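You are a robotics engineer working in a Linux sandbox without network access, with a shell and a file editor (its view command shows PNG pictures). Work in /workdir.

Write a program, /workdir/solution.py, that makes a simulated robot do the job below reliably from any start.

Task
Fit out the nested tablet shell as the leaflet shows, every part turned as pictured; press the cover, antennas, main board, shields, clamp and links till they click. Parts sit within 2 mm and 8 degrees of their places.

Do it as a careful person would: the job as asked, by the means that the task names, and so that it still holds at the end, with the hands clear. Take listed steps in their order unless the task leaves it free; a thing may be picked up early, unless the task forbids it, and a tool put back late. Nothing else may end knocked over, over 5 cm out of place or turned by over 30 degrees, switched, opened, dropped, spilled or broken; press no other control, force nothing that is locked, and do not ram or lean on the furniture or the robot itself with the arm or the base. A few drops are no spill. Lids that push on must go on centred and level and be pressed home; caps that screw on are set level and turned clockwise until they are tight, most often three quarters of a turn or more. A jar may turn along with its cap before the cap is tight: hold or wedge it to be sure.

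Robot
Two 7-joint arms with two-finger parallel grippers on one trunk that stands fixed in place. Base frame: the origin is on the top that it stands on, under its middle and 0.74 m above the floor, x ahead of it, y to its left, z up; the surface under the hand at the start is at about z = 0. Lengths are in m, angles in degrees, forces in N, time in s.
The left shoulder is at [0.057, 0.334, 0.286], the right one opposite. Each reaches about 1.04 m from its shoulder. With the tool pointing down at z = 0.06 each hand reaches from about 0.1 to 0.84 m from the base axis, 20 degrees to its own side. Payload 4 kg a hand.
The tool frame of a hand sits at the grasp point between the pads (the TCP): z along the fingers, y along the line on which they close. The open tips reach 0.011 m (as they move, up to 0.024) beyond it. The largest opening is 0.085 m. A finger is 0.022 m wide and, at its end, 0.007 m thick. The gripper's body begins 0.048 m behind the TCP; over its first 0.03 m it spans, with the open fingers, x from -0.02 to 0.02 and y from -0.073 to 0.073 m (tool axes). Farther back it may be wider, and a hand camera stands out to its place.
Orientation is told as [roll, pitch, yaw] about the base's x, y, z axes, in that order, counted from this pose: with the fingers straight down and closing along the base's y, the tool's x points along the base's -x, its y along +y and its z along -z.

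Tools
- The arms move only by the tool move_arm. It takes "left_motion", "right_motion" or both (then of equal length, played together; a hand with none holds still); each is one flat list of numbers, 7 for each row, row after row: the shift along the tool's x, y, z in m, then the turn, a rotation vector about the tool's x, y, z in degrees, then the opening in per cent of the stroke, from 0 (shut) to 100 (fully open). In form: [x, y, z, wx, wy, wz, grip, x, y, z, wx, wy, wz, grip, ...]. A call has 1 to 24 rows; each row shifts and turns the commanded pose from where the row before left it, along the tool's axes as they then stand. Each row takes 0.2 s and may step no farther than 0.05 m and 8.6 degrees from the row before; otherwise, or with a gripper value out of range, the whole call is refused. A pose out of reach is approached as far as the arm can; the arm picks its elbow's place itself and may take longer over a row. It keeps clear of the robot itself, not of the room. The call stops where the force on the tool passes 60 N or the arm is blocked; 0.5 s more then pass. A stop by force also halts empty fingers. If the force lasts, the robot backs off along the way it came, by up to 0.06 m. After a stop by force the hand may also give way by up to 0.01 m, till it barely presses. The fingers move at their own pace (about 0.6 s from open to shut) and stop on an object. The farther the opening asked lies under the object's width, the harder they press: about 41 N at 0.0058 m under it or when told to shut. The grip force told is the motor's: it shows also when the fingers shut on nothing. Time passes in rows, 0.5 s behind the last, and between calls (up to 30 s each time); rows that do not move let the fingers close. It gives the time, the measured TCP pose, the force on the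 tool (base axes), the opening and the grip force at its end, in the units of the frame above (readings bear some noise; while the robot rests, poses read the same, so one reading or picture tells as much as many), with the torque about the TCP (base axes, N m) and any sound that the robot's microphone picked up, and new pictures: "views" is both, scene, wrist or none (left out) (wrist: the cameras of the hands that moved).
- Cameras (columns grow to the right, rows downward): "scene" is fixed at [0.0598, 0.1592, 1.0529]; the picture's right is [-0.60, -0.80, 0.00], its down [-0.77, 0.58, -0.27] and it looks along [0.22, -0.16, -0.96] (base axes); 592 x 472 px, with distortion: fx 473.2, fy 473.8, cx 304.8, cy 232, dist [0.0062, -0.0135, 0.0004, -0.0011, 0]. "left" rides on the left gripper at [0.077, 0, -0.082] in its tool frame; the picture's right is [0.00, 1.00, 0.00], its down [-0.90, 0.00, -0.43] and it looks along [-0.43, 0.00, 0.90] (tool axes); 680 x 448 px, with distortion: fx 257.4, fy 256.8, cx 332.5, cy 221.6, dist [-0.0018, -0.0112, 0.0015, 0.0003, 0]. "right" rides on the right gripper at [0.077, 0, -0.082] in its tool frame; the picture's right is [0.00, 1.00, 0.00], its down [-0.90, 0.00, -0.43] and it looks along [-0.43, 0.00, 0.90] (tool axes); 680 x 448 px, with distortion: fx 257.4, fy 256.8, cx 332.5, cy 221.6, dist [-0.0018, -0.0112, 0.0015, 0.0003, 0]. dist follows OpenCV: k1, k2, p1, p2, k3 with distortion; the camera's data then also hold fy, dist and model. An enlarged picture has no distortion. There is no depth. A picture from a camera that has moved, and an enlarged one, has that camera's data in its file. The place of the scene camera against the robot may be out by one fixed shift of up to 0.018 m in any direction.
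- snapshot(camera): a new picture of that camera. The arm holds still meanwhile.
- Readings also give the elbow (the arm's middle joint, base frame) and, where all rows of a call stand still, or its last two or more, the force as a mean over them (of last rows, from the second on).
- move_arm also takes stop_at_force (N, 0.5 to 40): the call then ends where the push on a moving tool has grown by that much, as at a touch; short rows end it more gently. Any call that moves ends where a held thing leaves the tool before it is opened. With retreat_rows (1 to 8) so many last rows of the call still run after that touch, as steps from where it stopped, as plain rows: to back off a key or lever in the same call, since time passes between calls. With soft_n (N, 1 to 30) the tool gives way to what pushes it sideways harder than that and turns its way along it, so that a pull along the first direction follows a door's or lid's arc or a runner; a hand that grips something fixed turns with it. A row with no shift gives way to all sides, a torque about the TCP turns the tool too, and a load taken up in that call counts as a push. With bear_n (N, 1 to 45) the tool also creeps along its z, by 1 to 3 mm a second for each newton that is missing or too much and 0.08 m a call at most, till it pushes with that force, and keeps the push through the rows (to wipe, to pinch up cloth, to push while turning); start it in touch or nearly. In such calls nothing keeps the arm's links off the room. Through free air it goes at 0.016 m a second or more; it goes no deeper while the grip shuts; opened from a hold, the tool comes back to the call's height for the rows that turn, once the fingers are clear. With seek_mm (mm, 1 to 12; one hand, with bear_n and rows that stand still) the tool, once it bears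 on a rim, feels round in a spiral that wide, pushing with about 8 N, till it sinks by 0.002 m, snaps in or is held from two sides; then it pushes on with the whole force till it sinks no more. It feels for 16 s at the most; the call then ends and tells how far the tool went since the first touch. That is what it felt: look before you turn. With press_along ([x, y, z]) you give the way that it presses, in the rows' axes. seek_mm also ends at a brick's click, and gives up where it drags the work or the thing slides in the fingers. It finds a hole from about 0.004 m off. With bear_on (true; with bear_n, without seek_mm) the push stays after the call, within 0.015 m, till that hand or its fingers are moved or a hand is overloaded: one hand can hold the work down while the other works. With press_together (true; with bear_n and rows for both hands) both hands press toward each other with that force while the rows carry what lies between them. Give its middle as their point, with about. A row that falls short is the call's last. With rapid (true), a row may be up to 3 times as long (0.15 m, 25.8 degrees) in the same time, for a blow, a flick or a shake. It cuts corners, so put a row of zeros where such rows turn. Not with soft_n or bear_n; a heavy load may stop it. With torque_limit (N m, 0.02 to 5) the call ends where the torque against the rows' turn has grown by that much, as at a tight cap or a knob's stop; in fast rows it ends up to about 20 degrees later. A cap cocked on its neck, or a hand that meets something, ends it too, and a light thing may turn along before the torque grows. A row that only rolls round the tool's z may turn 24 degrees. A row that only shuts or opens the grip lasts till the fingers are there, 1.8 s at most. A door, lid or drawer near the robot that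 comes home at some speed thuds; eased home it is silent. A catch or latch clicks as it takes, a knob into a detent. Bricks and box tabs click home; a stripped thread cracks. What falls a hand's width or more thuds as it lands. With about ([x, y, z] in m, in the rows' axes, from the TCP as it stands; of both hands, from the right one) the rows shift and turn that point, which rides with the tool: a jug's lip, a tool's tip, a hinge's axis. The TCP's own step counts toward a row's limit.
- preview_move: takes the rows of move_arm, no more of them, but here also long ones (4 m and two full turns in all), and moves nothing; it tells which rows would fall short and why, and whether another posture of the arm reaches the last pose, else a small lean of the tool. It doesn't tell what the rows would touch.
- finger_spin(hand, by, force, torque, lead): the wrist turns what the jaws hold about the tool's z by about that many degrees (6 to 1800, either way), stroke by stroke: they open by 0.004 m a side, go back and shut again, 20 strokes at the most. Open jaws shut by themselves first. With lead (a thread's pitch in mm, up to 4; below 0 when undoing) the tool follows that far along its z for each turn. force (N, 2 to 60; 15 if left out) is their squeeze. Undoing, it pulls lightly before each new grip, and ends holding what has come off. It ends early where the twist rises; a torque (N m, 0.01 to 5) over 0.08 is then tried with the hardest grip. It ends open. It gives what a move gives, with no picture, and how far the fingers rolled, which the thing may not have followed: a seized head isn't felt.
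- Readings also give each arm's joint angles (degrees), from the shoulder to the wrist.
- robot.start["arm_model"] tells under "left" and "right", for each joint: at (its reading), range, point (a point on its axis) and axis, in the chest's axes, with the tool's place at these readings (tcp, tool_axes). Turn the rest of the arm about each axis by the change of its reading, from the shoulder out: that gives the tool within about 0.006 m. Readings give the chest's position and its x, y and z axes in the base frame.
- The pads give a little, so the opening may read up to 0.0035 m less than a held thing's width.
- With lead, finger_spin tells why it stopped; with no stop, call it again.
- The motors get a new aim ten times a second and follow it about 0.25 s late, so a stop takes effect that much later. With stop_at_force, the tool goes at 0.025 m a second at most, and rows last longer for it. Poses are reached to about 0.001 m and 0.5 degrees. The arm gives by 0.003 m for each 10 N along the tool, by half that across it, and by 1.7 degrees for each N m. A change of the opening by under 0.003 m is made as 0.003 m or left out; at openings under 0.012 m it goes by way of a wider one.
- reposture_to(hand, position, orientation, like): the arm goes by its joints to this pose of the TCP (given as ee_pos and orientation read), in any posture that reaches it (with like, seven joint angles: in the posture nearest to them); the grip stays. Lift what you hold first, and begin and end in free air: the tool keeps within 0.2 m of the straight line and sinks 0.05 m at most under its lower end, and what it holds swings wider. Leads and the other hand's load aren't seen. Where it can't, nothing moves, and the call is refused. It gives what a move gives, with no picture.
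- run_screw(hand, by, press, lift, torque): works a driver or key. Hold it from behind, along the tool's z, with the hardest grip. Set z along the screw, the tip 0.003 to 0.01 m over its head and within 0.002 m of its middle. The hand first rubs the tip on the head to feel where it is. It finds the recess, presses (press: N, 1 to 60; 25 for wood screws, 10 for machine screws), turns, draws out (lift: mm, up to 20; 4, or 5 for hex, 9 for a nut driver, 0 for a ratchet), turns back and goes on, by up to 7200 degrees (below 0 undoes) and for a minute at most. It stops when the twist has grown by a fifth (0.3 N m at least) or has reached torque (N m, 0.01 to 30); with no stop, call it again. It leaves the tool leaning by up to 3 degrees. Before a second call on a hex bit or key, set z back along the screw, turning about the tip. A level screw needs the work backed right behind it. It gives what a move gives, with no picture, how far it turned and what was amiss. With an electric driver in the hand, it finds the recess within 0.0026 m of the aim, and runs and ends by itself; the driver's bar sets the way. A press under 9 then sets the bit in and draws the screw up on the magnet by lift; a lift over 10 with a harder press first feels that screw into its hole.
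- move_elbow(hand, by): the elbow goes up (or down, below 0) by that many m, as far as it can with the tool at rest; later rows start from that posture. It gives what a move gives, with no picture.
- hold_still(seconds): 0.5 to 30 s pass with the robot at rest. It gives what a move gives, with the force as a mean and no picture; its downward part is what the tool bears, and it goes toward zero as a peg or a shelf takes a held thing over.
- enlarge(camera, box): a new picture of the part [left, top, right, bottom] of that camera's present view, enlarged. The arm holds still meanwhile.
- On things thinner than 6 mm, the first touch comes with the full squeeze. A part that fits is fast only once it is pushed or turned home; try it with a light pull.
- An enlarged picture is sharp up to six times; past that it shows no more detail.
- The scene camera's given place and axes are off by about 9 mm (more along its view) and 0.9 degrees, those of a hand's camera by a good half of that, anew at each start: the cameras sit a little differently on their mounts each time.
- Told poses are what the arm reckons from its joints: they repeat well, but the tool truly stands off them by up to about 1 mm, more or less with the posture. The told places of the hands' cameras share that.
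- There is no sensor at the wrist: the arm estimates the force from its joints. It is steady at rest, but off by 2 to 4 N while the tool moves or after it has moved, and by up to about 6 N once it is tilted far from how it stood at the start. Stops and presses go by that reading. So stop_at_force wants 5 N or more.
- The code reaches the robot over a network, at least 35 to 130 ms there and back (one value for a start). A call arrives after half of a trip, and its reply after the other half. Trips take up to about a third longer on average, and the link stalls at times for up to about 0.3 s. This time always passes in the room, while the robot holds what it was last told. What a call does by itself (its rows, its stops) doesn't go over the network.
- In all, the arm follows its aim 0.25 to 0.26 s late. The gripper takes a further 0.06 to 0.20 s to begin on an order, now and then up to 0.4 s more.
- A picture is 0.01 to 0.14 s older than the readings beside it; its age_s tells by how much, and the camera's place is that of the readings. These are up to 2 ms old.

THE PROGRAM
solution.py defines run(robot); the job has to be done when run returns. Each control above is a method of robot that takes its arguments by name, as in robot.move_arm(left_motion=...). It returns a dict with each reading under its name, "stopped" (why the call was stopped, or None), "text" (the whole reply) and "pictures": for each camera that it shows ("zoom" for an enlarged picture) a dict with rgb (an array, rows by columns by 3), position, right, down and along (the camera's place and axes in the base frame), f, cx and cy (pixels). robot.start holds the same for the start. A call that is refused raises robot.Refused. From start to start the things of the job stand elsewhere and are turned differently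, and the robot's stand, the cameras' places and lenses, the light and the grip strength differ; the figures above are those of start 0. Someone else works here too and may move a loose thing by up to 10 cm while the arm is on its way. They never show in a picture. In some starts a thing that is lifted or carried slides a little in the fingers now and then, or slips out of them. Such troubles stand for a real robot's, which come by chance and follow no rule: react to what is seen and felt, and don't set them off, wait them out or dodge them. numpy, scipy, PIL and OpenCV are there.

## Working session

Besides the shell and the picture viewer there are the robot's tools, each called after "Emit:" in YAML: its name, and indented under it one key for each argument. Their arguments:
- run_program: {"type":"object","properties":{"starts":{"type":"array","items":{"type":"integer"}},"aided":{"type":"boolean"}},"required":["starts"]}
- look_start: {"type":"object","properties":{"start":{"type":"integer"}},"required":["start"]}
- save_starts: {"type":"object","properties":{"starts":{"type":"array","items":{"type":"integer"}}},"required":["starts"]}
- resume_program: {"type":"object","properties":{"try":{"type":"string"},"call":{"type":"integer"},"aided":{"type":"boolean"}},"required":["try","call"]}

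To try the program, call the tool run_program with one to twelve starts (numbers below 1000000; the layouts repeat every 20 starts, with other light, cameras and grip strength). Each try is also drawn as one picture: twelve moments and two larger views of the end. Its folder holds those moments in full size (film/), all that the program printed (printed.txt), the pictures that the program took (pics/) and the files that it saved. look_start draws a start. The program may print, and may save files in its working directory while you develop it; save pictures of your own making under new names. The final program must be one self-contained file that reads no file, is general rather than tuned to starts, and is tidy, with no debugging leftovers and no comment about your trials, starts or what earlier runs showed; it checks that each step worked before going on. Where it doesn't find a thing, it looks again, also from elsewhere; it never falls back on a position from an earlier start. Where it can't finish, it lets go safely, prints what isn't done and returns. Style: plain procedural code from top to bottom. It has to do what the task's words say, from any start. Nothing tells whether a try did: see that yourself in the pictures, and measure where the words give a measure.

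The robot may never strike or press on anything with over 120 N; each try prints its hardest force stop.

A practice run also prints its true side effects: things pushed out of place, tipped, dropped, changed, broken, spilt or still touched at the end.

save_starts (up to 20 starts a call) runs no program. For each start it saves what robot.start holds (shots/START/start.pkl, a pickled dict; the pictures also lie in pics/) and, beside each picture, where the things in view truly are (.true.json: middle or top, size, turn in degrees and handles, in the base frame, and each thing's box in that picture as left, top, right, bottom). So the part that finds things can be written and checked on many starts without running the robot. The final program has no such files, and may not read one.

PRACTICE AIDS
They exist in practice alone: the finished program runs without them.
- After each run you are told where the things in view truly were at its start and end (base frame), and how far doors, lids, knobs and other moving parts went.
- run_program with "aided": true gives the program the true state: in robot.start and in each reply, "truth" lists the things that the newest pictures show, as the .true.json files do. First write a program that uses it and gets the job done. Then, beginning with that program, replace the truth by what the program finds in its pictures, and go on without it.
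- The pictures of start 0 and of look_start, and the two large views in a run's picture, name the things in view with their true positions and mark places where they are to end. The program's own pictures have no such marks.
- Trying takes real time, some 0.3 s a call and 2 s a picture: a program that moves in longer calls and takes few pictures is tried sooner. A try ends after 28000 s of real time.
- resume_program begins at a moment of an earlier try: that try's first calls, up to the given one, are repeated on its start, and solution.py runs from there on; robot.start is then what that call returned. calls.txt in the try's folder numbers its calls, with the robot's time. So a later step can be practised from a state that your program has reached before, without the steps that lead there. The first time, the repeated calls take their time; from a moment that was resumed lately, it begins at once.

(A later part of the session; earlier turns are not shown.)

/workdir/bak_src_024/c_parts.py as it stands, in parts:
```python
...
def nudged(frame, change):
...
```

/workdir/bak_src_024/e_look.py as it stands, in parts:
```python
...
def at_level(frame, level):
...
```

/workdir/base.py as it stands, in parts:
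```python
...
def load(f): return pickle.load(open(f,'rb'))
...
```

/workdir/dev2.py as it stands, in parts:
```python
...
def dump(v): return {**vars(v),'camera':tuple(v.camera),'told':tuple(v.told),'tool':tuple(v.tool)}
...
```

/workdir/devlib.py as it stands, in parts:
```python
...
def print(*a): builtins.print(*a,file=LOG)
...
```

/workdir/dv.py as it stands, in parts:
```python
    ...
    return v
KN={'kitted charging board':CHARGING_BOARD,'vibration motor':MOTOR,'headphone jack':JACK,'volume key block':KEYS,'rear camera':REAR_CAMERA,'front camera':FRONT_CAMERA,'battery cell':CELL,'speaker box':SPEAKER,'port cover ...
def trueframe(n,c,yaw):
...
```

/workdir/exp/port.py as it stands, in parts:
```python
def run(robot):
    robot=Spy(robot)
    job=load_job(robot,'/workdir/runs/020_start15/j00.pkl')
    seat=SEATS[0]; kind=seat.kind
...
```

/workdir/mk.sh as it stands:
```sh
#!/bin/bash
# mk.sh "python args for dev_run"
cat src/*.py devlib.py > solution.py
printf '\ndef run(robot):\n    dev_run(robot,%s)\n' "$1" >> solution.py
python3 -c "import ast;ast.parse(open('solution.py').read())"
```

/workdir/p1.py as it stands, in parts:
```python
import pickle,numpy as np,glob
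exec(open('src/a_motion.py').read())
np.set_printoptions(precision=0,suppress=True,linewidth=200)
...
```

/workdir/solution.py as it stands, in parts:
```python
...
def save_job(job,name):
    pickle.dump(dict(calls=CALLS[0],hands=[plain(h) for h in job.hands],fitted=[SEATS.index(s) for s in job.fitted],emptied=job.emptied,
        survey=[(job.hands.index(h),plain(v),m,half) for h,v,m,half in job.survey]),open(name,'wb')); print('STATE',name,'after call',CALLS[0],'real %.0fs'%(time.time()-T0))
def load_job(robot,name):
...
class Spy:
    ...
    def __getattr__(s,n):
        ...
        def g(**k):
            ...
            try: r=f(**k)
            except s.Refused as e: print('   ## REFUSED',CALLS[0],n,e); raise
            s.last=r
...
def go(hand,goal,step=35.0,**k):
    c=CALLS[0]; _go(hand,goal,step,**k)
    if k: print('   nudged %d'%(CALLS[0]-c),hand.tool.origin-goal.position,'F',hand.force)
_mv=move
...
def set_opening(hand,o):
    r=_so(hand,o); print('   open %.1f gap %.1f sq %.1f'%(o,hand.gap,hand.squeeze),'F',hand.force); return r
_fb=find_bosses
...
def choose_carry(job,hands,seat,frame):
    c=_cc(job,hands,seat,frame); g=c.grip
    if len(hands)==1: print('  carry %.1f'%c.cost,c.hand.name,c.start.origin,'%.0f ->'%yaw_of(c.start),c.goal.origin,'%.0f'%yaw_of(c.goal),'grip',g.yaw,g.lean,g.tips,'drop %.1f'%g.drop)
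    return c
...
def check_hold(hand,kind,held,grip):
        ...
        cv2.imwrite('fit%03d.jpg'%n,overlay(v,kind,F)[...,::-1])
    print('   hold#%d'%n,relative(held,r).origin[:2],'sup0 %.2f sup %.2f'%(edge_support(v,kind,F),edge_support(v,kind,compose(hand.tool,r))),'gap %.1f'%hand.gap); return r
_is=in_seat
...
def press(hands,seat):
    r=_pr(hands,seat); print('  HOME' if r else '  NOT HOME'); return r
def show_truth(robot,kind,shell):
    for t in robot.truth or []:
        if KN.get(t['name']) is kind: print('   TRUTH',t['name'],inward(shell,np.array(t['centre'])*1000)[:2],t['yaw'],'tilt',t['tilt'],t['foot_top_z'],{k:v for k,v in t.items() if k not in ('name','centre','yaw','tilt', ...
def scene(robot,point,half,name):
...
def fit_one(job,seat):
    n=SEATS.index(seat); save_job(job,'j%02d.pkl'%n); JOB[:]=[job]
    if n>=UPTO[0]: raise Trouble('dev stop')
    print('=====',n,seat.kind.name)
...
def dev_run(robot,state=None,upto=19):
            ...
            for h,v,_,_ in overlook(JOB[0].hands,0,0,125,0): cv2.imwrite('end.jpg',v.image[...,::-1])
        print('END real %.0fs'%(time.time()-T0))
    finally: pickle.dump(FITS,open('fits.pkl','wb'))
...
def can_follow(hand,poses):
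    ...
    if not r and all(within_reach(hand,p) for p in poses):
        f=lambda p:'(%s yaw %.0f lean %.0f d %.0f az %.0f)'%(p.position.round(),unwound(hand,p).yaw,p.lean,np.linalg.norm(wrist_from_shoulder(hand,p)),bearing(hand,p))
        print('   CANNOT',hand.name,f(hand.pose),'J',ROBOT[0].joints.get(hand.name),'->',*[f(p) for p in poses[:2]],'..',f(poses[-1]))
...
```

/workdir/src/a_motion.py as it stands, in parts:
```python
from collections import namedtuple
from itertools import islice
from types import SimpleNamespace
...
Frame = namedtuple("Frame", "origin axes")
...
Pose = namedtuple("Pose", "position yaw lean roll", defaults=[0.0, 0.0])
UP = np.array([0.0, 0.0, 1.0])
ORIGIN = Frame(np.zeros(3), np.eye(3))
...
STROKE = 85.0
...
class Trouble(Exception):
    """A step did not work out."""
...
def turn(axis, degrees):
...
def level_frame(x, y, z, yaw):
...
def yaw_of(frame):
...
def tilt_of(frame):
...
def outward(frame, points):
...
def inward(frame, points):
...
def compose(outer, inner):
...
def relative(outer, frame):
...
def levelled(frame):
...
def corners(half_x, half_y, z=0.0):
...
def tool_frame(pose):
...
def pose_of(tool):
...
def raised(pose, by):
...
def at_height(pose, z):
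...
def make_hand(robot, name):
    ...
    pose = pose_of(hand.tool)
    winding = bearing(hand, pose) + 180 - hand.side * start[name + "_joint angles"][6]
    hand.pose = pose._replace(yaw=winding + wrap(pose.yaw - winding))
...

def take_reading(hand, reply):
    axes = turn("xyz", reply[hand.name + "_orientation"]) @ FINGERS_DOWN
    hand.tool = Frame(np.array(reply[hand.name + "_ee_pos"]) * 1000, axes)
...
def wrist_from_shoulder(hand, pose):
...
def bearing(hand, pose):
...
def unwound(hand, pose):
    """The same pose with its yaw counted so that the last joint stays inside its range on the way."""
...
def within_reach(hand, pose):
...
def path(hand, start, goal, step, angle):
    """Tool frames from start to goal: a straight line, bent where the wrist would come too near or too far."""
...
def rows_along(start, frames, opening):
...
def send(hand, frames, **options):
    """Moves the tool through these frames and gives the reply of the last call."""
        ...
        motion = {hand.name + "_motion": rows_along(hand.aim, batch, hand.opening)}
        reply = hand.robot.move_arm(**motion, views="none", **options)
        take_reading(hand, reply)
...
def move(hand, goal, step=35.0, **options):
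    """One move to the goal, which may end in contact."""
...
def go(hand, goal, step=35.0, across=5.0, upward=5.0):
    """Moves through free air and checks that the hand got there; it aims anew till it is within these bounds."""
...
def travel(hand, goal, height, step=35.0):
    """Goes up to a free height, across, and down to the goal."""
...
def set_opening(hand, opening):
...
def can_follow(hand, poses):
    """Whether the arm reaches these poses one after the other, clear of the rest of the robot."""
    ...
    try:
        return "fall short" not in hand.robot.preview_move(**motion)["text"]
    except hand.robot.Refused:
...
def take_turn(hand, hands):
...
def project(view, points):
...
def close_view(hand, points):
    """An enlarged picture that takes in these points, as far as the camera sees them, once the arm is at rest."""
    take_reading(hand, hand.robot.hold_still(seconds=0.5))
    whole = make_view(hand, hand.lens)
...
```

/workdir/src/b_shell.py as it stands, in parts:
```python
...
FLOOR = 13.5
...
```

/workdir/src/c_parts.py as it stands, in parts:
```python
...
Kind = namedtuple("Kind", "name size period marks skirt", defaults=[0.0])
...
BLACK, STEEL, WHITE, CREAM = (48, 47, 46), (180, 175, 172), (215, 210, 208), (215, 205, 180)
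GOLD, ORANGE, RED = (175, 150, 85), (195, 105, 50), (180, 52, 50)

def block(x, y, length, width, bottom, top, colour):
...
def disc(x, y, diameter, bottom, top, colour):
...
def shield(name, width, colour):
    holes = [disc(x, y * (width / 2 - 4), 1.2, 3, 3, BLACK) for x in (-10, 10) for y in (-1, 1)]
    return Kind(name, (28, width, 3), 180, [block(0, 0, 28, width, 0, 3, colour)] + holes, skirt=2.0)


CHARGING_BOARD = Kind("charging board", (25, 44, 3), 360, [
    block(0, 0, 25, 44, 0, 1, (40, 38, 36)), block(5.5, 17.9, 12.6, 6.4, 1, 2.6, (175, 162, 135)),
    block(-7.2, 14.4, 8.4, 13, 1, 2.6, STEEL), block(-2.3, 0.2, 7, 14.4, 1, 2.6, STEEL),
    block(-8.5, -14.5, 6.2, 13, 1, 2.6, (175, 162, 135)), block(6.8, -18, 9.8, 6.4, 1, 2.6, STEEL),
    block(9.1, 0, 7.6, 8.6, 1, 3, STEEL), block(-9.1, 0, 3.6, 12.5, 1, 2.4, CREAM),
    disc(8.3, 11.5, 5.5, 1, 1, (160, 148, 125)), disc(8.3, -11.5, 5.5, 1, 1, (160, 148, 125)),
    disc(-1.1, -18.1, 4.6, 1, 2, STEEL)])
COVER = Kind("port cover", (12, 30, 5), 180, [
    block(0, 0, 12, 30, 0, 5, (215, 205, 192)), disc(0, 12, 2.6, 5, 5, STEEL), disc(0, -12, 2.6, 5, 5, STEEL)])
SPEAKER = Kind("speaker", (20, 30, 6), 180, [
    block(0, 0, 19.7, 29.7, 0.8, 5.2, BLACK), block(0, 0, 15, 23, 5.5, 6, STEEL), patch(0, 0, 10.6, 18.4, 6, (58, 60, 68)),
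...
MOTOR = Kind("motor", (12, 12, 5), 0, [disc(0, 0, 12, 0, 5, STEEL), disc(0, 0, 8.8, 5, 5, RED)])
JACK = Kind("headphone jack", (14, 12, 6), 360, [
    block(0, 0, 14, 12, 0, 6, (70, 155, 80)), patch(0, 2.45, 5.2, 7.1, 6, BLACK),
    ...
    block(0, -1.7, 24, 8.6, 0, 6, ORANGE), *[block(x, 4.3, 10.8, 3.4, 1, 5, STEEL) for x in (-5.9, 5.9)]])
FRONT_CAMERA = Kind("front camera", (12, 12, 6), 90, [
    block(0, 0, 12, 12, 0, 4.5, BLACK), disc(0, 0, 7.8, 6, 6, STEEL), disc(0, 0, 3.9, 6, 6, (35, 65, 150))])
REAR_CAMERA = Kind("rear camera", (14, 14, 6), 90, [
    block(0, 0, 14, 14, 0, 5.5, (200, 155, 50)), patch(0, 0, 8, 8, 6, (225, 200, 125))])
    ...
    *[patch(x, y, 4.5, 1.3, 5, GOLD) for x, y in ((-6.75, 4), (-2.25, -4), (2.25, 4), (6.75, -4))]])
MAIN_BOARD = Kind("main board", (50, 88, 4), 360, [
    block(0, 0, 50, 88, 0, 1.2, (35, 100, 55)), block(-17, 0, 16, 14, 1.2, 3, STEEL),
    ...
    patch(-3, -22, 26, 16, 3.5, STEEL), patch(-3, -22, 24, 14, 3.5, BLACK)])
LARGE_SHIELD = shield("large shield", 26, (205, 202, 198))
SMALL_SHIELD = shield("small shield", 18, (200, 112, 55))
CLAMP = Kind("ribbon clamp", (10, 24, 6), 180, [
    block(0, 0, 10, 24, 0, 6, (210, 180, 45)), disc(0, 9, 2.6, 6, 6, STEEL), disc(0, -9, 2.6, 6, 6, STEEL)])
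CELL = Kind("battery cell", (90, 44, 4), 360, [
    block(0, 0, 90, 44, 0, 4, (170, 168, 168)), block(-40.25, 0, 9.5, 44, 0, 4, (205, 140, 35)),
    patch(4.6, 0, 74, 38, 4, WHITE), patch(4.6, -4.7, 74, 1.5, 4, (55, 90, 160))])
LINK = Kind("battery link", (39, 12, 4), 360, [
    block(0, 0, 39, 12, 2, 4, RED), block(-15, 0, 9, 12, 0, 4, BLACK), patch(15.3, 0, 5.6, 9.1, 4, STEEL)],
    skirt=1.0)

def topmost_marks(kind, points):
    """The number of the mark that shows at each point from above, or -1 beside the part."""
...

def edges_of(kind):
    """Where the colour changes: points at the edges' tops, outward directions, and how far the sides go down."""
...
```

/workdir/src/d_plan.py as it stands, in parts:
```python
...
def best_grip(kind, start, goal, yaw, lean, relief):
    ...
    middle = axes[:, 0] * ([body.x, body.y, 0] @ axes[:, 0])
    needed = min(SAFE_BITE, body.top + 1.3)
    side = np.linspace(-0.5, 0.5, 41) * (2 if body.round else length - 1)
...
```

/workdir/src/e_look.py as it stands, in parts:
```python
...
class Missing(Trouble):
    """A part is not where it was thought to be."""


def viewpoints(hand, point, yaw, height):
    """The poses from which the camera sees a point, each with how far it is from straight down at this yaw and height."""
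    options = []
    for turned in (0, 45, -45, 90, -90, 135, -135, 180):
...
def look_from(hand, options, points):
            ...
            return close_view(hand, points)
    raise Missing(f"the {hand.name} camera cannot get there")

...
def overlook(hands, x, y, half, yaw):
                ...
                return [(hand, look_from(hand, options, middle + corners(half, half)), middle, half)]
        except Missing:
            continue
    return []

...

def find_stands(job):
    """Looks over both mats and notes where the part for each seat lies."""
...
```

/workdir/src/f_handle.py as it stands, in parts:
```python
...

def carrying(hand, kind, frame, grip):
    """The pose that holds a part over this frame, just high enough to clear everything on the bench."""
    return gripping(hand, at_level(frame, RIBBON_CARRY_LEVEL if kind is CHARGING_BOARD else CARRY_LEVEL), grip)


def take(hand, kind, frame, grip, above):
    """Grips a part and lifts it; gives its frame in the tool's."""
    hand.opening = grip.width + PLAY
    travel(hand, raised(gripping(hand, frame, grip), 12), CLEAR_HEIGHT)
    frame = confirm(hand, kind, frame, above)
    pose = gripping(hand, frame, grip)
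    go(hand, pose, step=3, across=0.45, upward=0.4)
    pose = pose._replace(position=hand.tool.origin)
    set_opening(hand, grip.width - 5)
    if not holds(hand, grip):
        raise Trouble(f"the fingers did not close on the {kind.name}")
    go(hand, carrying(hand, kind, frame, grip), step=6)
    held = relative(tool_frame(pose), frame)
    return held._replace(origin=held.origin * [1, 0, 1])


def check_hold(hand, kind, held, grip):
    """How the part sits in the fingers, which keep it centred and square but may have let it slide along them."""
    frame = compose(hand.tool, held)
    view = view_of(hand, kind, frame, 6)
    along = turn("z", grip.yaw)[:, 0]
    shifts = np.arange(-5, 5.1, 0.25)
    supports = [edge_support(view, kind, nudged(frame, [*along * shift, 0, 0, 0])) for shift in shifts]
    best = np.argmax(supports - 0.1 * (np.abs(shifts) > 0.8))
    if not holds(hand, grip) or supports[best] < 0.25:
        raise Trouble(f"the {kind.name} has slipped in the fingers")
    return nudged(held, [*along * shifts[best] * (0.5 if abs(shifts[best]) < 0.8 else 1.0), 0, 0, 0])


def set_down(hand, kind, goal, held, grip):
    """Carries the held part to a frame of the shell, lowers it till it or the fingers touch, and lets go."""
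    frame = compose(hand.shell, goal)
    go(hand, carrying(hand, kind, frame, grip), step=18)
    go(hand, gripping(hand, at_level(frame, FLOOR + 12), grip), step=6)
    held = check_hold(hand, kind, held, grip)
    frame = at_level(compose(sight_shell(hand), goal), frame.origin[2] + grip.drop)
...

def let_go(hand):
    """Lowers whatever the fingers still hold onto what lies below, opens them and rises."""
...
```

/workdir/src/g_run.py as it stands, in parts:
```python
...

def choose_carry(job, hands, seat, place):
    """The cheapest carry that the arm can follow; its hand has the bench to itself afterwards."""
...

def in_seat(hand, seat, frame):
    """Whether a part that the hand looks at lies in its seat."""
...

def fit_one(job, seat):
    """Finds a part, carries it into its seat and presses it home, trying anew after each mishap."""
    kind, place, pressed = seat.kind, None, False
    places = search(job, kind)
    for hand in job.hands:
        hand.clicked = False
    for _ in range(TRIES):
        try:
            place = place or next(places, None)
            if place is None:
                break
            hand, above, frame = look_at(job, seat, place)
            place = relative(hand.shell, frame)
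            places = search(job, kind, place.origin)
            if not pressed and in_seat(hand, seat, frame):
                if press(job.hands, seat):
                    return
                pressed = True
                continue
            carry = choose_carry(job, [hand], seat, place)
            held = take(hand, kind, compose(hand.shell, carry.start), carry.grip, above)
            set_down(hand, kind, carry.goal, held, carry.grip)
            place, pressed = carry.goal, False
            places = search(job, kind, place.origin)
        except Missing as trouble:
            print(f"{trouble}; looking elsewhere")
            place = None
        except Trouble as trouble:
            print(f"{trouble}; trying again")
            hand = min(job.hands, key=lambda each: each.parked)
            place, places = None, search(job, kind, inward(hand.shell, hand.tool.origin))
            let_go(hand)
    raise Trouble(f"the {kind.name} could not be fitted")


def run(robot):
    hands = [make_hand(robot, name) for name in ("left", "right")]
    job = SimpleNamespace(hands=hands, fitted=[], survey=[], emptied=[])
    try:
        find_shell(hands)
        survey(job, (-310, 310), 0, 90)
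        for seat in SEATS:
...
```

```bash
cd /workdir && python3 - <<'E'
p='src/e_look.py'; s=open(p).read()
s=s.replace('''    """A part is not where it was thought to be."""
''','''    """A part is not where it was thought to be."""


class OutOfSight(Missing):
    """A hand cannot bring its camera over a place."""
''')
s=s.replace('raise Missing(f"the {hand.name} camera cannot get there")','raise OutOfSight(f"the {hand.name} camera cannot get there")')
s=s.replace('''        except Missing:
            continue
    return []''','''        except OutOfSight:
            continue
    return []''')
open(p,'w').write(s)

p='src/f_handle.py'; s=open(p).read()
a=s.index('def carrying'); b=s.index('def let_go')
s=s[:a]+'''def carrying(hand, kind, frame, grip):
    """The pose that holds a part over this frame, just high enough to clear everything on the bench."""
    level = RIBBON_CARRY_LEVEL if kind is CHARGING_BOARD else CARRY_LEVEL
    dip = frame.origin[2] - outward(frame, corners(kind.size[0] / 2, kind.size[1] / 2))[:, 2].min()
    return gripping(hand, at_level(frame, level + dip), grip)


def poised(hand, frame, grip, distance):
    return gripping(hand, nudged(frame, [0, 0, distance, 0, 0, 0]), grip)


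def held_frame(hand, grip):
    return compose(hand.tool, relative(tool_frame(gripping(hand, ORIGIN, grip)), ORIGIN))


def take(hand, kind, frame, grip):
    """Grips a part and lifts it; gives the grip as it came out."""
    hand.opening = grip.width + PLAY
    travel(hand, poised(hand, frame, grip, 12), CLEAR_HEIGHT)
    frame = confirm(hand, kind, frame)
    go(hand, poised(hand, frame, grip, 7), step=4, across=0.6, upward=0.8)
    move(hand, poised(hand, frame, grip, -0.2), step=2)
    miss = (hand.tool.origin - gripping(hand, frame, grip).position) @ frame.axes @ turn("z", grip.yaw)
    if miss[2] > 2.2:
        raise Trouble(f"the fingers do not get down beside the {kind.name}")
    grip = grip._replace(tips=grip.tips + turn("z", grip.yaw) @ (miss * [1, 0, 1]))
    set_opening(hand, grip.width - 5)
    if not holds(hand, grip):
        raise Trouble(f"the fingers did not close on the {kind.name}")
    go(hand, carrying(hand, kind, frame, grip), step=6)
    if tilt_of(frame) > 1:
        go(hand, carrying(hand, kind, levelled(frame), grip), step=6)
    return grip


def check_hold(hand, kind, grip):
    """The grip as the camera sees it; the fingers keep a part centred and square, but it may slide along them."""
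    view = view_of(hand, kind, held_frame(hand, grip), 6)
    along = turn("z", grip.yaw)[:, 0]
    shifts = np.arange(-5, 5.1, 0.25)
    supports = [edge_support(view, kind, held_frame(hand, grip._replace(tips=grip.tips + along * shift))) for shift in shifts]
    best = np.argmax(supports - 0.1 * (np.abs(shifts) > 0.8))
    if not holds(hand, grip) or supports[best] < 0.25:
        raise Trouble(f"the {kind.name} has slipped in the fingers")
    return grip._replace(tips=grip.tips + along * shifts[best] * (0.5 if abs(shifts[best]) < 0.8 else 1.0))


def set_down(hand, kind, goal, grip):
    """Carries the held part to a frame of the shell, lowers it till it or the fingers touch, and lets go."""
    frame = compose(hand.shell, goal)
    go(hand, carrying(hand, kind, frame, grip), step=18)
    go(hand, gripping(hand, at_level(frame, FLOOR + 12), grip), step=6)
    grip = check_hold(hand, kind, grip)
    frame = at_level(levelled(compose(sight_shell(hand), goal)), frame.origin[2] + grip.drop)
    pose = gripping(hand, frame, grip)
    for _ in range(3):
        go(hand, raised(pose, 3.5), step=3, across=0.3, upward=0.8)
        move(hand, raised(pose, -1.5), step=1.2)
        miss = hand.tool.origin - pose.position
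        if miss[2] < 0.7 or np.abs(miss[:2]).max() < 0.55:
            break
    move(hand, at_height(pose, hand.tool.origin[2]))
    set_opening(hand, grip.width + PLAY)
    go(hand, raised(pose, 22), step=6)


'''+s[b:]
open(p,'w').write(s)

p='src/g_run.py'; s=open(p).read()
a=s.index('def choose_carry'); b=s.index('def in_seat')
s=s[:a]+'''def choose_carry(job, seat, place):
    """The cheapest carry that an arm can follow, if any; its hand has the bench to itself afterwards."""
    for carry in plan(job, seat, place)[:12]:
        hand = carry.hand
        take_turn(hand, job.hands)
        start, goal = (gripping(hand, compose(hand.shell, end), carry.grip) for end in (carry.start, carry.goal))
        if can_follow(hand, [raised(start, 30), start, raised(start, 20), raised(goal, 20), goal]):
            return carry
    return None


def look_at(job, seat, place):
    """Examines a part, if it can with the hand that will take it; gives that hand and the part's frame in the base."""
    lookers = [(hand, hand.pose.yaw) for hand in sorted(job.hands, key=lambda hand: hand.parked)]
    carry = misplacement(seat.kind, place, frame_of(seat)) > 4 and choose_carry(job, seat, place)
    if carry:
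        lookers.insert(0, (carry.hand, yaw_of(compose(carry.hand.shell, carry.start)) + carry.grip.yaw))
    for hand, yaw in lookers:
        try:
            take_turn(hand, job.hands)
            return hand, examine(hand, seat.kind, compose(hand.shell, place), yaw)
        except OutOfSight:
            continue
    raise Missing(f"no camera gets over the {seat.kind.name}")


def carry_on(job, seat, looker, place):
    """Carries a part that has just been examined toward its seat; gives the frame at which it was let go."""
    carry = choose_carry(job, seat, place)
    if carry is None:
        raise Missing(f"no hand can take the {seat.kind.name} from there")
    hand, start = carry.hand, compose(carry.hand.shell, carry.start)
    job.failed.append(carry)
    if hand is not looker:
        start = examine(hand, seat.kind, start, yaw_of(start) + carry.grip.yaw)
    grip = take(hand, seat.kind, start, carry.grip)
    job.failed.clear()
    set_down(hand, seat.kind, carry.goal, grip)
    return carry.goal


'''+s[b:]
a=s.index('def fit_one'); b=s.index('def run(robot)')
s=s[:a]+'''def fit_one(job, seat):
    """Finds a part, carries it into its seat and presses it home, trying anew after each mishap."""
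    kind, place, pressed = seat.kind, job.stands.get(seat), False
    places = search(job, kind, place and place.origin)
    job.failed.clear()
    for hand in job.hands:
        hand.clicked = False
    for _ in range(TRIES):
        try:
            place = place or next(places, None)
            if place is None:
                break
            hand, frame = look_at(job, seat, place)
            place = relative(hand.shell, frame)
            places = search(job, kind, place.origin)
            if not pressed and in_seat(hand, seat, frame):
                if press(job.hands, seat):
                    return
                pressed = True
            else:
                place, pressed = carry_on(job, seat, hand, place), False
                places = search(job, kind, place.origin)
        except Missing as trouble:
            print(f"{trouble}; looking elsewhere")
            place = None
        except Trouble as trouble:
            print(f"{trouble}; trying again")
            hand = min(job.hands, key=lambda each: each.parked)
            place, places = None, search(job, kind, inward(hand.shell, hand.tool.origin))
            let_go(hand)
    raise Trouble(f"the {kind.name} could not be fitted")


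'''+s[b:]
s=s.replace("fitted=[], survey=[], emptied=[])","stands={}, fitted=[], failed=[])").replace("survey(job, (-310, 310), 0, 90)","find_stands(job)")
open(p,'w').write(s)
E
grep -n "Kind = \|Mark = " src/c_parts.py
```

```text
5:Mark = namedtuple("Mark", "x y half_x half_y bottom top colour round")
8:Kind = namedtuple("Kind", "name size period marks skirt", defaults=[0.0])
```

```bash
cd /workdir && python3 - <<'E'
import re
p='src/c_parts.py'; s=open(p).read()
a=s.index('CHARGING_BOARD = Kind'); b=s.index('def topmost_marks')
t=s[a:b]
t=re.sub(r'(, (?:360|180|90|0), )\[',r'\1(',t)
t=t.replace(')])\n','))) \n').replace(']])\n',']))\n').replace(')],\n    skirt',')),\n    skirt').replace('))) \n',')))\n')
s=s[:a]+t+s[b:]
s=s.replace("[block(0, 0, 28, width, 0, 3, colour)] + holes, skirt","(block(0, 0, 28, width, 0, 3, colour), *holes), skirt")
s=s.replace("def edges_of(kind):","@lru_cache(maxsize=None)\ndef edges_of(kind):")
open(p,'w').write(s)
p='src/a_motion.py'; s=open(p).read()
s=s.replace("from itertools","from functools import lru_cache\nfrom itertools")
open(p,'w').write(s)
p='src/g_run.py'; s=open(p).read()
s=s.replace('''            places = search(job, kind, place.origin)
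            if not pressed and''','''            places = search(job, kind, place.origin)
            if is_on_stand(kind, place):
                job.stands[seat] = place
            if not pressed and''')
s=s.replace('''def in_seat(''','''def is_on_stand(kind, place):
    return (abs(place.origin[2] - STAND_LEVEL + kind.skirt) < 0.01 and tilt_of(place) < 0.1
            and np.any(np.abs(place.origin[:2]) > NEST_HALF))


def in_seat(''')
open(p,'w').write(s)
E
sed -n '/^CHARGING_BOARD/,/^def topmost/p' src/c_parts.py | head -50
cat > devlib.py <<'E'

import pickle,time,os,traceback,builtins
LOG=open('log.txt','w',buffering=1); JL=open('joints.txt','w',buffering=1)
def print(*a): builtins.print(*a,file=LOG)
np.set_printoptions(precision=2,suppress=True,linewidth=200)
KN={'kitted charging board':CHARGING_BOARD,'vibration motor':MOTOR,'headphone jack':JACK,'volume key block':KEYS,'rear camera':REAR_CAMERA,'front camera':FRONT_CAMERA,'battery cell':CELL,'speaker box':SPEAKER,'port cover':COVER,'ribbon clamp':CLAMP,'main board':MAIN_BOARD,'large shield':LARGE_SHIELD,'small shield':SMALL_SHIELD,'antenna':ANTENNA,'battery link':LINK}
def plain(o):
    if isinstance(o,Frame): return ('#F',tuple(o))
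    if isinstance(o,Pose): return ('#P',tuple(o))
    if isinstance(o,SimpleNamespace): return ('#N',{k:plain(v) for k,v in vars(o).items() if k!='robot'})
    return o
def unplain(o):
    if isinstance(o,tuple) and len(o)==2 and isinstance(o[0],str) and o[0][0]=='#':
        return Frame(*o[1]) if o[0]=='#F' else Pose(*o[1]) if o[0]=='#P' else SimpleNamespace(**{k:unplain(v) for k,v in o[1].items()})
    return o
CALLS=[0]; ROBOT=[None]; T0=time.time()
def save_job(job,name):
    pickle.dump(dict(calls=CALLS[0],hands=[plain(h) for h in job.hands],fitted=[SEATS.index(s) for s in job.fitted],
        stands={SEATS.index(s):tuple(f) for s,f in job.stands.items()}),open(name,'wb')); print('STATE',name,'after call',CALLS[0],'real %.0fs cpu %.0fs'%(time.time()-T0,time.process_time()))
def load_job(robot,name):
    d=pickle.load(open(name,'rb')); hands=[unplain(h) for h in d['hands']]; CALLS[0]=d['calls']
    for h in hands: h.robot=robot
    return SimpleNamespace(hands=hands,fitted=[SEATS[n] for n in d['fitted']],failed=[],stands={SEATS[n]:Frame(*f) for n,f in d.get('stands',{}).items()})
class Spy:
    def __init__(s,robot): s.r=robot; s.start=robot.start; s.Refused=robot.Refused; s.last=None; s.truth=None; ROBOT[0]=s; s.joints={}
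    def __getattr__(s,n):
        f=getattr(s.r,n)
        def g(**k):
            CALLS[0]+=1
            try: r=f(**k)
            except s.Refused as e: print('   ## REFUSED',CALLS[0],n,e); raise
            s.last=r
            s.joints.update({h:r[h+'_joint angles'] for h in ('left','right') if h+'_joint angles' in r})
            for h in ('left','right'):
                if n=='move_arm' and h+'_motion' in k: builtins.print(CALLS[0],h,*r[h+'_ee_pos'],*r[h+'_orientation'],*r[h+'_joint angles'],*r[h+'_elbow'],file=JL)
            if r.get('truth'): s.truth=r['truth']
            extra=[l for l in r['text'].split('\n') if not l.startswith(('left','right','time','chest')) and l.strip()] if n in('move_arm','hold_still') else []
            if n=='preview_move' and 'fall short' in r['text']: extra=[r['text'][r['text'].find('(row'):][:70]]
            if extra or r.get('stopped'): print('   ##',CALLS[0],n,'t=%.0f'%r.get('time',0),extra)
            return r
        return g
def overlay(v,kind,F,col=(255,0,255)):
    im=v.image.copy()
    p,n,d=edges_of(kind); eye=inward(F,v.camera.origin)
    p=p-np.outer(d*(np.sum((eye-p)*n,-1)>0),UP)
    for q in project(v,outward(F,p)): cv2.circle(im,(int(round(q[0]*8)),int(round(q[1]*8))),8,col,-1,cv2.LINE_AA,3)
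    return im
NF=[0]; KEEP=[]
def record(tag,kind,views,F,**more):
    n=NF[0]; NF[0]+=1
    truth=[t for t in ROBOT[0].truth or [] if KN.get(t['name']) is kind]
    pickle.dump(dict(tag=tag,kind=kind.name,views=[plain(v) for v in views],F=tuple(F),truth=truth,**more),open('rec%03d.pkl'%n,'wb'))
    ims=[overlay(v,kind,F) for v in views]; ims=[cv2.resize(i,(i.shape[1]*400//i.shape[0],400)) for i in ims]
    cv2.imwrite('rec%03d.jpg'%n,np.hstack(ims)[...,::-1])
    return n,truth
_cv=close_view
def close_view(hand,points):
    KEEP.append(_cv(hand,points)); del KEEP[:-2]; return KEEP[-1]
_fib=fit_in_both; TRIED=[]
def fit_in_both(*a):
    r=_fib(*a); TRIED.append(r); return r
_ex=examine
def examine(hand,kind,guess,yaw):
    del TRIED[:]
    try: r=_ex(hand,kind,guess,yaw); return r
    finally:
        if TRIED:
            s,F=max(TRIED,key=lambda t:t[0]); n,truth=record('exam',kind,KEEP,F,guess=tuple(guess),shell=tuple(hand.shell)); P=relative(hand.shell,F)
            mid=outward(F,UP*kind.size[2]/2); t=min(truth,key=lambda t:np.linalg.norm(np.array(t['centre'])*1000-mid),default=None)
            print('   exam#%d %s sup %.2f/%d'%(n,hand.name[0],s,len(TRIED)),P.origin[:2].round(1),'z %.1f yaw %.0f tilt %.1f'%(F.origin[2],yaw_of(P),tilt_of(F)),'moved %.1f'%np.linalg.norm((F.origin-guess.origin)[:2]),
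                  *(['| true',(np.array(t['centre'])*1000-mid).round(1),'tilt',t['tilt']] if t else []))
_co=confirm
def confirm(hand,kind,frame):
    try: r=_co(hand,kind,frame); return r
    finally:
        F,s=fit_part(KEEP[-1],kind,frame,2.5,2.0); n,_=record('conf',kind,KEEP[-1:],F); print('   conf#%d sup %.2f'%(n,s),relative(frame,F).origin[:2])
_go=go
def go(hand,goal,step=35.0,**k):
    c=CALLS[0]; _go(hand,goal,step,**k)
    if k: print('   nudged %d'%(CALLS[0]-c),hand.tool.origin-goal.position,'F',hand.force)
_mv=move
def move(hand,goal,step=35.0,**o):
    r=_mv(hand,goal,step,**o)
    if step<=2: print('   push',hand.tool.origin-goal.position,'F',hand.force)
    return r
_so=set_opening
def set_opening(hand,o):
    r=_so(hand,o); print('   open %.1f gap %.1f sq %.1f'%(o,hand.gap,hand.squeeze),'F',hand.force,'t=%.1f'%r['time']); return r
_fb=find_bosses
def find_bosses(view,shell,search):
    r=_fb(view,shell,search)
    if search<10: BOS[:]=list(r[0])
    return r
BOS=[]
_ss=sight_shell
def sight_shell(hand):
    S=_ss(hand); here=inward(hand.shell,hand.tool.origin)*[1,1,0]
    print('   shell',len(BOS),inward(hand.shell,outward(S,here))-here,'%.2f'%yaw_of(relative(hand.shell,S))); LASTSHELL[:]=[S]; return S
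LASTSHELL=[]
_take=take
def take(hand,kind,frame,g):
    print('  carry',hand.name,'grip',g.yaw,g.lean,g.tips,'drop %.1f'%g.drop,'d %.0f'%np.linalg.norm(wrist_from_shoulder(hand,gripping(hand,frame,g))))
    return _take(hand,kind,frame,g)
DROPS={}; STEP=[0]
_sd=set_down
def set_down(hand,kind,goal,grip):
    if not any(np.allclose(goal.origin,frame_of(s).origin) and s.kind is kind for s in SEATS): print('  REST',goal.origin,'%.0f'%yaw_of(goal))
    if DROPS.get(STEP[0]):
        share=DROPS[STEP[0]].pop(0); end=unwound(hand,carrying(hand,kind,compose(hand.shell,goal),grip))
        frames=path(hand,hand.pose,end,18,7.5); k=int(share*len(frames)); tail=frames[max(k-8,0):k+3]
        if k>8: send(hand,frames[:k-8])
        rows=rows_along(hand.aim,tail,hand.opening); hand.opening=grip.width+3
        for n in range(min(k,8),len(tail)): rows[7*n+6]=100*hand.opening/STROKE
        take_reading(hand,hand.robot.move_arm(**{hand.name+'_motion':rows},views='none'))
        hand.aim,hand.pose=hand.tool,unwound(hand,pose_of(hand.tool)); hand.squeeze=0
        raise Trouble('DEV DROP at %.2f'%share)
    return _sd(hand,kind,goal,grip)
_ch=check_hold
def check_hold(hand,kind,grip):
    F=held_frame(hand,grip)
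    try: r=_ch(hand,kind,grip)
    finally: n,_=record('hold',kind,KEEP[-1:],held_frame(hand,grip),grip=tuple(grip))
    v=KEEP[-1]; d=r.tips-grip.tips; s=edge_support(v,kind,held_frame(hand,r))
    print('  SLID' if np.abs(d).max()>0.8 or s<0.45 else '   hold',n,d[:2],'sup0 %.2f sup %.2f'%(edge_support(v,kind,held_frame(hand,grip)),s),'gap %.1f'%hand.gap); return r
_is=in_seat
def in_seat(hand,seat,frame):
    del LASTSHELL[:]; r=_is(hand,seat,frame)
    if LASTSHELL: e=relative(frame_of(seat),relative(LASTSHELL[0],frame)); print('  INSEAT' if r else '  OFFSEAT',e.origin,'%.1f'%yaw_of(e),'tilt %.1f'%tilt_of(e))
    return r
_pr=press
def press(hands,seat):
    r=_pr(hands,seat); print('  HOME' if r else '  NOT HOME'); return r
def show_truth(robot,kind,shell):
    for t in robot.truth or []:
        if KN.get(t['name']) is kind: print('   TRUTH',t['name'],inward(shell,np.array(t['centre'])*1000)[:2],t['yaw'],'tilt',t['tilt'],t['foot_top_z'])
_fo=fit_one; UPTO=[19]
def fit_one(job,seat):
    n=SEATS.index(seat); save_job(job,'j%02d.pkl'%n); JOB[:]=[job]; STEP[0]=n
    if n>=UPTO[0]: raise Trouble('dev stop')
    print('=====',n,seat.kind.name)
    try: _fo(job,seat)
    except Trouble as e:
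        if not GO_ON: raise
        print('  GAVE UP',e)
    finally: show_truth(ROBOT[0],seat.kind,job.hands[0].shell)
JOB=[]; GO_ON=False
_run=run
def dev_run(robot,state=None,upto=19,drop=0.0,tries=8,go_on=False,skip=()):
    global TRIES,GO_ON
    robot=Spy(robot); UPTO[0]=upto; TRIES=tries; GO_ON=go_on
    rng=np.random.default_rng(int(abs(sum(robot.start['left_ee_pos']))*1e4)+upto)
    for n in range(19):
        if rng.random()<drop and n not in skip: DROPS[n]=[rng.uniform(0.05,0.98)]
    try:
        if state:
            job=load_job(robot,'/workdir/runs/'+state)
            if not job.stands: find_stands(job)
            for seat in SEATS[len(job.fitted):]:
                try: fit_one(job,seat)
                except Trouble as e: print('Stopped',e); break
                job.fitted.append(seat)
        else: _run(robot)
        if JOB and len(JOB[0].fitted)==19:
            for h,v,_,_ in overlook(JOB[0].hands,0,0,125,0): cv2.imwrite('end.jpg',v.image[...,::-1])
        print('END real %.0fs'%(time.time()-T0))
    except Exception: print('CRASH',traceback.format_exc())
_cf=can_follow
def can_follow(hand,poses):
    r=_cf(hand,poses)
    if not r and all(within_reach(hand,p) for p in poses):
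        f=lambda p:'(%s yaw %.0f lean %.0f d %.0f az %.0f)'%(p.position.round(),unwound(hand,p).yaw,p.lean,np.linalg.norm(wrist_from_shoulder(hand,p)),bearing(hand,p))
        print('   CANNOT',hand.name,'J',ROBOT[0].joints.get(hand.name),'->',f(poses[0]),'..',f(poses[-1]))
    return r
E
cat > lg.sh <<'E'
#!/bin/bash
# lg.sh RUNPREFIX : short digest of a log
for d in "$@"; do f=$(ls -d runs/$d*/log.txt); for g in $f; do echo "## $g"
awk '/^=====/{if(h!="")print h o; h=$2" "substr($3$4,1,7)":"; o=""; next}
/^  carry/{o=o" "substr($2,1,1) ($5!=0?$5:""); next}
/^  HOME/{o=o" ok"; next} /^  INSEAT/{next} /preview_move/{next} /^   CANNOT/{c++; next}
/^   (exam#|conf#|nudged|push|open|hold|shell|TRUTH)/{next} /^STATE/{next} /heard: snap/{next}
{gsub(/; the commanded pose is now the measured one/,""); gsub(/the (left|right) hand did not get through \(stopped.*/,"(stop)"); o=o"\n      "substr($0,1,130)} END{print h o; if(c)print "   cannot x" c}' $g | awk '/^[0-9]+ [a-z]+:( [lr][-0-9]*)+ ok$/{sub(/ ok$/,""); sub(/ [a-z]+:/,":"); gsub(/: /,":"); printf "%s; ",$0; nl=1; next} {if(nl)print ""; nl=0; print} END{if(nl)print ""}'
done; done
E
cat > p2.py <<'E'
import pickle,numpy as np,glob,sys,time
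for f in sorted(glob.glob('src/[a-d]*.py')): exec(open(f).read())
np.set_printoptions(precision=1,suppress=True,linewidth=200)
L=pickle.load(open('v/layouts.pkl','rb'))
names='chg cover spk1 spk2 motor jack keys frontcam rearcam ant1 ant2 main lsh ssh clamp cell1 cell2 link1 link2'.split()
for i in map(int,sys.argv[2:]):
    l=L[i]; o,A=l['shell']
    if i in (0,11,14,19): o=np.array([320,30,13.5])
    S=Frame(o,A)
    hands=[SimpleNamespace(name=n,shoulder=np.array([59,s*334.5,286]),shell=S,tip_error=0,parked=False,pose=Pose(None,180)) for n,s in (('L',1),('R',-1))]
    out=[]
    stands={seat:relative(S,level_frame(*l[k][0],13-seat.kind.skirt,l[k][1]+(180 if k=='chg' else 0))) for k,seat in zip(names,SEATS)}
    for n,(k,seat) in enumerate(zip(names,SEATS)):
        job=SimpleNamespace(hands=hands,fitted=SEATS[:n],stands=stands,failed=[])
        t=time.time(); o=plan(job,seat,stands[seat]); t=time.time()-t
        if not o: out.append(k+':NONE'); continue
        c=o[0]; rest=not np.allclose(c.goal.origin,frame_of(seat).origin) or abs(yaw_of(c.goal))>1
        if sys.argv[1]=='v': print(k,'%.1f'%c.cost,c.hand.name,'rest' if rest else '',c.grip.yaw,c.grip.lean,c.grip.tips,'w',c.grip.width,'drop %.1f'%c.grip.drop,'%.1fs'%t)
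        elif rest or c.grip.lean: out.append('%s:%s%d%s(%.1f)'%(k,c.hand.name,c.grip.lean,'*' if rest else '',c.cost))
    print(i,' '.join(out))
E
time python3 p2.py v 15
```

```text
CHARGING_BOARD = Kind("charging board", (25, 44, 3), 360, (
    block(0, 0, 25, 44, 0, 1, (40, 38, 36)), block(5.5, 17.9, 12.6, 6.4, 1, 2.6, (175, 162, 135)),
    block(-7.2, 14.4, 8.4, 13, 1, 2.6, STEEL), block(-2.3, 0.2, 7, 14.4, 1, 2.6, STEEL),
    block(-8.5, -14.5, 6.2, 13, 1, 2.6, (175, 162, 135)), block(6.8, -18, 9.8, 6.4, 1, 2.6, STEEL),
    block(9.1, 0, 7.6, 8.6, 1, 3, STEEL), block(-9.1, 0, 3.6, 12.5, 1, 2.4, CREAM),
    disc(8.3, 11.5, 5.5, 1, 1, (160, 148, 125)), disc(8.3, -11.5, 5.5, 1, 1, (160, 148, 125)),
    disc(-1.1, -18.1, 4.6, 1, 2, STEEL)))
COVER = Kind("port cover", (12, 30, 5), 180, (
    block(0, 0, 12, 30, 0, 5, (215, 205, 192)), disc(0, 12, 2.6, 5, 5, STEEL), disc(0, -12, 2.6, 5, 5, STEEL)))
SPEAKER = Kind("speaker", (20, 30, 6), 180, (
    block(0, 0, 19.7, 29.7, 0.8, 5.2, BLACK), block(0, 0, 15, 23, 5.5, 6, STEEL), patch(0, 0, 10.6, 18.4, 6, (58, 60, 68)),
    patch(0, 0, 6, 14, 6, STEEL)))
MOTOR = Kind("motor", (12, 12, 5), 0, (disc(0, 0, 12, 0, 5, STEEL), disc(0, 0, 8.8, 5, 5, RED)))
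JACK = Kind("headphone jack", (14, 12, 6), 360, (
    block(0, 0, 14, 12, 0, 6, (70, 155, 80)), patch(0, 2.45, 5.2, 7.1, 6, BLACK),
    *[patch(x, -4.3, 2.6, 2.8, 6, GOLD) for x in (-4.6, 0, 4.6)]))
KEYS = Kind("volume keys", (24, 12, 6), 360, (
    block(0, -1.7, 24, 8.6, 0, 6, ORANGE), *[block(x, 4.3, 10.8, 3.4, 1, 5, STEEL) for x in (-5.9, 5.9)]))
FRONT_CAMERA = Kind("front camera", (12, 12, 6), 90, (
    block(0, 0, 12, 12, 0, 4.5, BLACK), disc(0, 0, 7.8, 6, 6, STEEL), disc(0, 0, 3.9, 6, 6, (35, 65, 150))))
REAR_CAMERA = Kind("rear camera", (14, 14, 6), 90, (
    block(0, 0, 14, 14, 0, 5.5, (200, 155, 50)), patch(0, 0, 8, 8, 6, (225, 200, 125))))
ANTENNA = Kind("antenna", (26, 14, 5), 180, (
    block(0, 0, 26, 14, 0, 5, (62, 100, 175)), *[patch(x, 0, 1.3, 9.3, 5, GOLD) for x in (-9, -4.5, 0, 4.5, 9)],
    *[patch(x, y, 4.5, 1.3, 5, GOLD) for x, y in ((-6.75, 4), (-2.25, -4), (2.25, 4), (6.75, -4))]))
MAIN_BOARD = Kind("main board", (50, 88, 4), 360, (
    block(0, 0, 50, 88, 0, 1.2, (35, 100, 55)), block(-17, 0, 16, 14, 1.2, 3, STEEL),
    block(21.5, 0, 7, 14, 1.2, 3, CREAM), block(20, 33, 5.2, 8.2, 1.2, 2.5, CREAM),
    block(20, -33, 5.2, 8.2, 1.2, 2.5, CREAM), patch(-3, 24, 26, 24, 3.5, STEEL), patch(-3, 24, 24, 22, 3.5, BLACK),
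    patch(-3, -22, 26, 16, 3.5, STEEL), patch(-3, -22, 24, 14, 3.5, BLACK)))
LARGE_SHIELD = shield("large shield", 26, (205, 202, 198))
SMALL_SHIELD = shield("small shield", 18, (200, 112, 55))
CLAMP = Kind("ribbon clamp", (10, 24, 6), 180, (
    block(0, 0, 10, 24, 0, 6, (210, 180, 45)), disc(0, 9, 2.6, 6, 6, STEEL), disc(0, -9, 2.6, 6, 6, STEEL)))
CELL = Kind("battery cell", (90, 44, 4), 360, (
    block(0, 0, 90, 44, 0, 4, (170, 168, 168)), block(-40.25, 0, 9.5, 44, 0, 4, (205, 140, 35)),
    patch(4.6, 0, 74, 38, 4, WHITE), patch(4.6, -4.7, 74, 1.5, 4, (55, 90, 160))))
LINK = Kind("battery link", (39, 12, 4), 360, (
    block(0, 0, 39, 12, 2, 4, RED), block(-15, 0, 9, 12, 0, 4, BLACK), patch(15.3, 0, 5.6, 9.1, 4, STEEL)),
    skirt=1.0)


def topmost_marks(kind, points):
chg 3.2 R  0 0 [ 0.   0.  -1.3] w 44.0 drop 4.1 0.7s
cover 1.2 L  0 0 [-5.5  0.   1. ] w 30.0 drop 0.0 0.7s
spk1 0.9 L  270 0 [0.  0.  1.8] w 19.999999999999993 drop 1.2 0.7s
spk2 1.6 L  270 0 [0.  0.  1.8] w 19.999999999999993 drop 1.2 0.7s
motor 1.0 L  270 0 [0.  4.  1.6] w 11.999999999999996 drop 1.2 0.7s
jack 1.2 L  270 0 [-0.  -5.   2.6] w 13.999999999999996 drop 0.2 0.7s
keys 3.0 L  270 -5 [-0.  -8.7  3.1] w 23.999999999999996 drop 0.1 0.6s
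frontcam 2.4 R  270 0 [0.  1.  1.1] w 11.999999999999996 drop 1.7 0.8s
rearcam 0.9 R  270 0 [-0.  -1.   2.1] w 13.999999999999996 drop 0.7 0.8s
ant1 1.0 L  270 0 [-0.  -1.   1.6] w 25.999999999999996 drop 1.2 0.8s
ant2 2.2 L  270 -5 [0.  1.  1.6] w 25.999999999999996 drop 1.8 0.7s
main 2.2 L  90 0 [ 0.   0.  -1.3] w 49.99999999999998 drop 2.6 1.0s
lsh 1.4 L  0 0 [ 6.   0.  -0.4] w 26.0 drop 0.7 0.8s
ssh 1.2 L  180 0 [ 6.  -0.  -0.4] w 18.000000000000004 drop 0.7 0.7s
clamp 3.3 L  180 -20 [-9.5  0.   4.5] w 24.0 drop 0.4 0.7s
cell1 0.3 R  0 0 [0.  0.  0.3] w 44.0 drop 0.0 0.9s
cell2 0.3 R  0 0 [0.  0.  0.3] w 44.0 drop 0.0 0.9s
link1 0.8 L  180 0 [0.  0.  0.6] w 12.000000000000005 drop 0.7 0.7s
link2 0.8 L  180 0 [0.  0.  0.6] w 12.000000000000005 drop 0.7 0.8s
15 
real	0m15.833s
user	0m15.204s
sys	0m0.288s
```

```bash
cd /workdir && python3 - <<'E'
p='src/c_parts.py'; s=open(p).read()
a=s.index('CHARGING_BOARD = Kind'); b=s.index('COVER = Kind')
s=s[:a]+'''CHARGING_BOARD = Kind("charging board", (25, 44, 3), 360, (
    block(0, 0, 25, 44, 0, 1.4, (40, 38, 36)), block(5.5, 17.9, 12.6, 6.4, 1.4, 2.6, BEIGE),
    block(-7.2, 14.4, 8.4, 13, 1.4, 2.6, STEEL), block(-2.3, 0.2, 7, 14.4, 1.4, 2.6, STEEL),
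    block(-8.5, -14.5, 6.2, 13, 1.4, 2.6, BEIGE), block(6.8, -18, 9.8, 6.4, 1.4, 2.6, STEEL),
    block(9.1, 0, 7.6, 8.6, 1.4, 3, STEEL), block(-9.1, 0, 3.6, 12.5, 1.4, 2.4, CREAM),
    disc(8.3, 11.5, 5.5, 1.4, 1.4, BEIGE), disc(8.3, -11.5, 5.5, 1.4, 1.4, BEIGE), disc(-1.1, -18.1, 4.6, 1.4, 2, STEEL)))
'''+s[b:]
s=s.replace("GOLD, ORANGE, RED = (175, 150, 85), (195, 105, 50), (180, 52, 50)","BEIGE, GOLD, ORANGE, RED = (170, 157, 132), (175, 150, 85), (195, 105, 50), (180, 52, 50)")
a=s.index('MAIN_BOARD = Kind'); b=s.index('LARGE_SHIELD =')
s=s[:a]+s[a:b].replace('1.2,','1.6,')+s[b:]
open(p,'w').write(s)
p='src/d_plan.py'; s=open(p).read()
s=s.replace("needed = min(SAFE_BITE, body.top + 1.3)","needed = min(SAFE_BITE, body.top + 1.2)")
open(p,'w').write(s)
E
(python3 p2.py s 0 1 2 3 4 5 6 7 8 9 &  python3 p2.py s 10 12 13 15 16 17 18 ; wait) 2>&1; free -m
```

```text
10 keys:R10(4.1) frontcam:L-10(2.9) rearcam:L-10*(6.0) ant1:L-5(1.8) ant2:L-10(3.3) ssh:L-10(2.8) link2:L-10(1.5)
12 spk2:L5(1.9) keys:L15(3.9) clamp:L-15(2.6) cell2:R-5(1.2)
13 keys:L5(3.0) frontcam:L-10(3.0) lsh:L10(3.1) clamp:L-5(1.2)
15 keys:L-5(3.0) ant2:L-5(2.2) clamp:L-20(3.3)
16 spk2:L5(1.8) frontcam:R10(4.3) clamp:L-10(2.0) link1:L-10(1.7)
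17 frontcam:L-5(2.1) rearcam:R5(3.8) lsh:L10(3.2)
18 keys:L-5(2.9) frontcam:L-15(3.9) ant2:R5(3.6) clamp:L-5(1.2)
0 clamp:R-15(4.0)
1 frontcam:L-20(4.8) ant2:R10(4.2) clamp:L10(1.9)
2 spk2:L5(1.9) keys:L15(3.9) main:L10(2.4) lsh:L-5*(9.4)
3 chg:R-25(6.2) cover:R25(4.6) spk1:R-15*(7.2) spk2:R-15(2.9) motor:R-15(4.5) jack:R-10*(6.1) cell2:R-15(3.1) link2:L-5(1.0)
4 frontcam:L-15(4.0) rearcam:R10(4.1) ant1:R5*(7.0) ant2:L-15(4.1) main:L-5(2.1) ssh:L-10(3.6) link2:L5(1.0)
5 frontcam:R-5(3.7) clamp:L-15(2.6)
6 cover:R-15(2.9) spk2:L5(2.2) jack:L5(3.2) keys:R5(1.9) frontcam:L-10(3.1) ant2:L10(2.8) lsh:L5(2.3)
7 keys:L10(3.3) frontcam:L-10(2.9) main:L10(2.4)
8 chg:R-30(7.8) cover:R-25(4.7) spk1:R-15*(7.6) spk2:R-20(3.6) motor:R-20(4.6) keys:R-5(2.5) cell1:R-10(2.3) cell2:R0*(4.6)
9 keys:L10(3.5) frontcam:R5(3.6) clamp:L-20(3.3)
               total        used        free      shared  buff/cache   available
Mem:            3984         331        3663          13         211        3653
Swap:              0           0           0
```

```bash
cd /workdir
./mk.sh "None,19,go_on=True"
```

```text
(no output)
```

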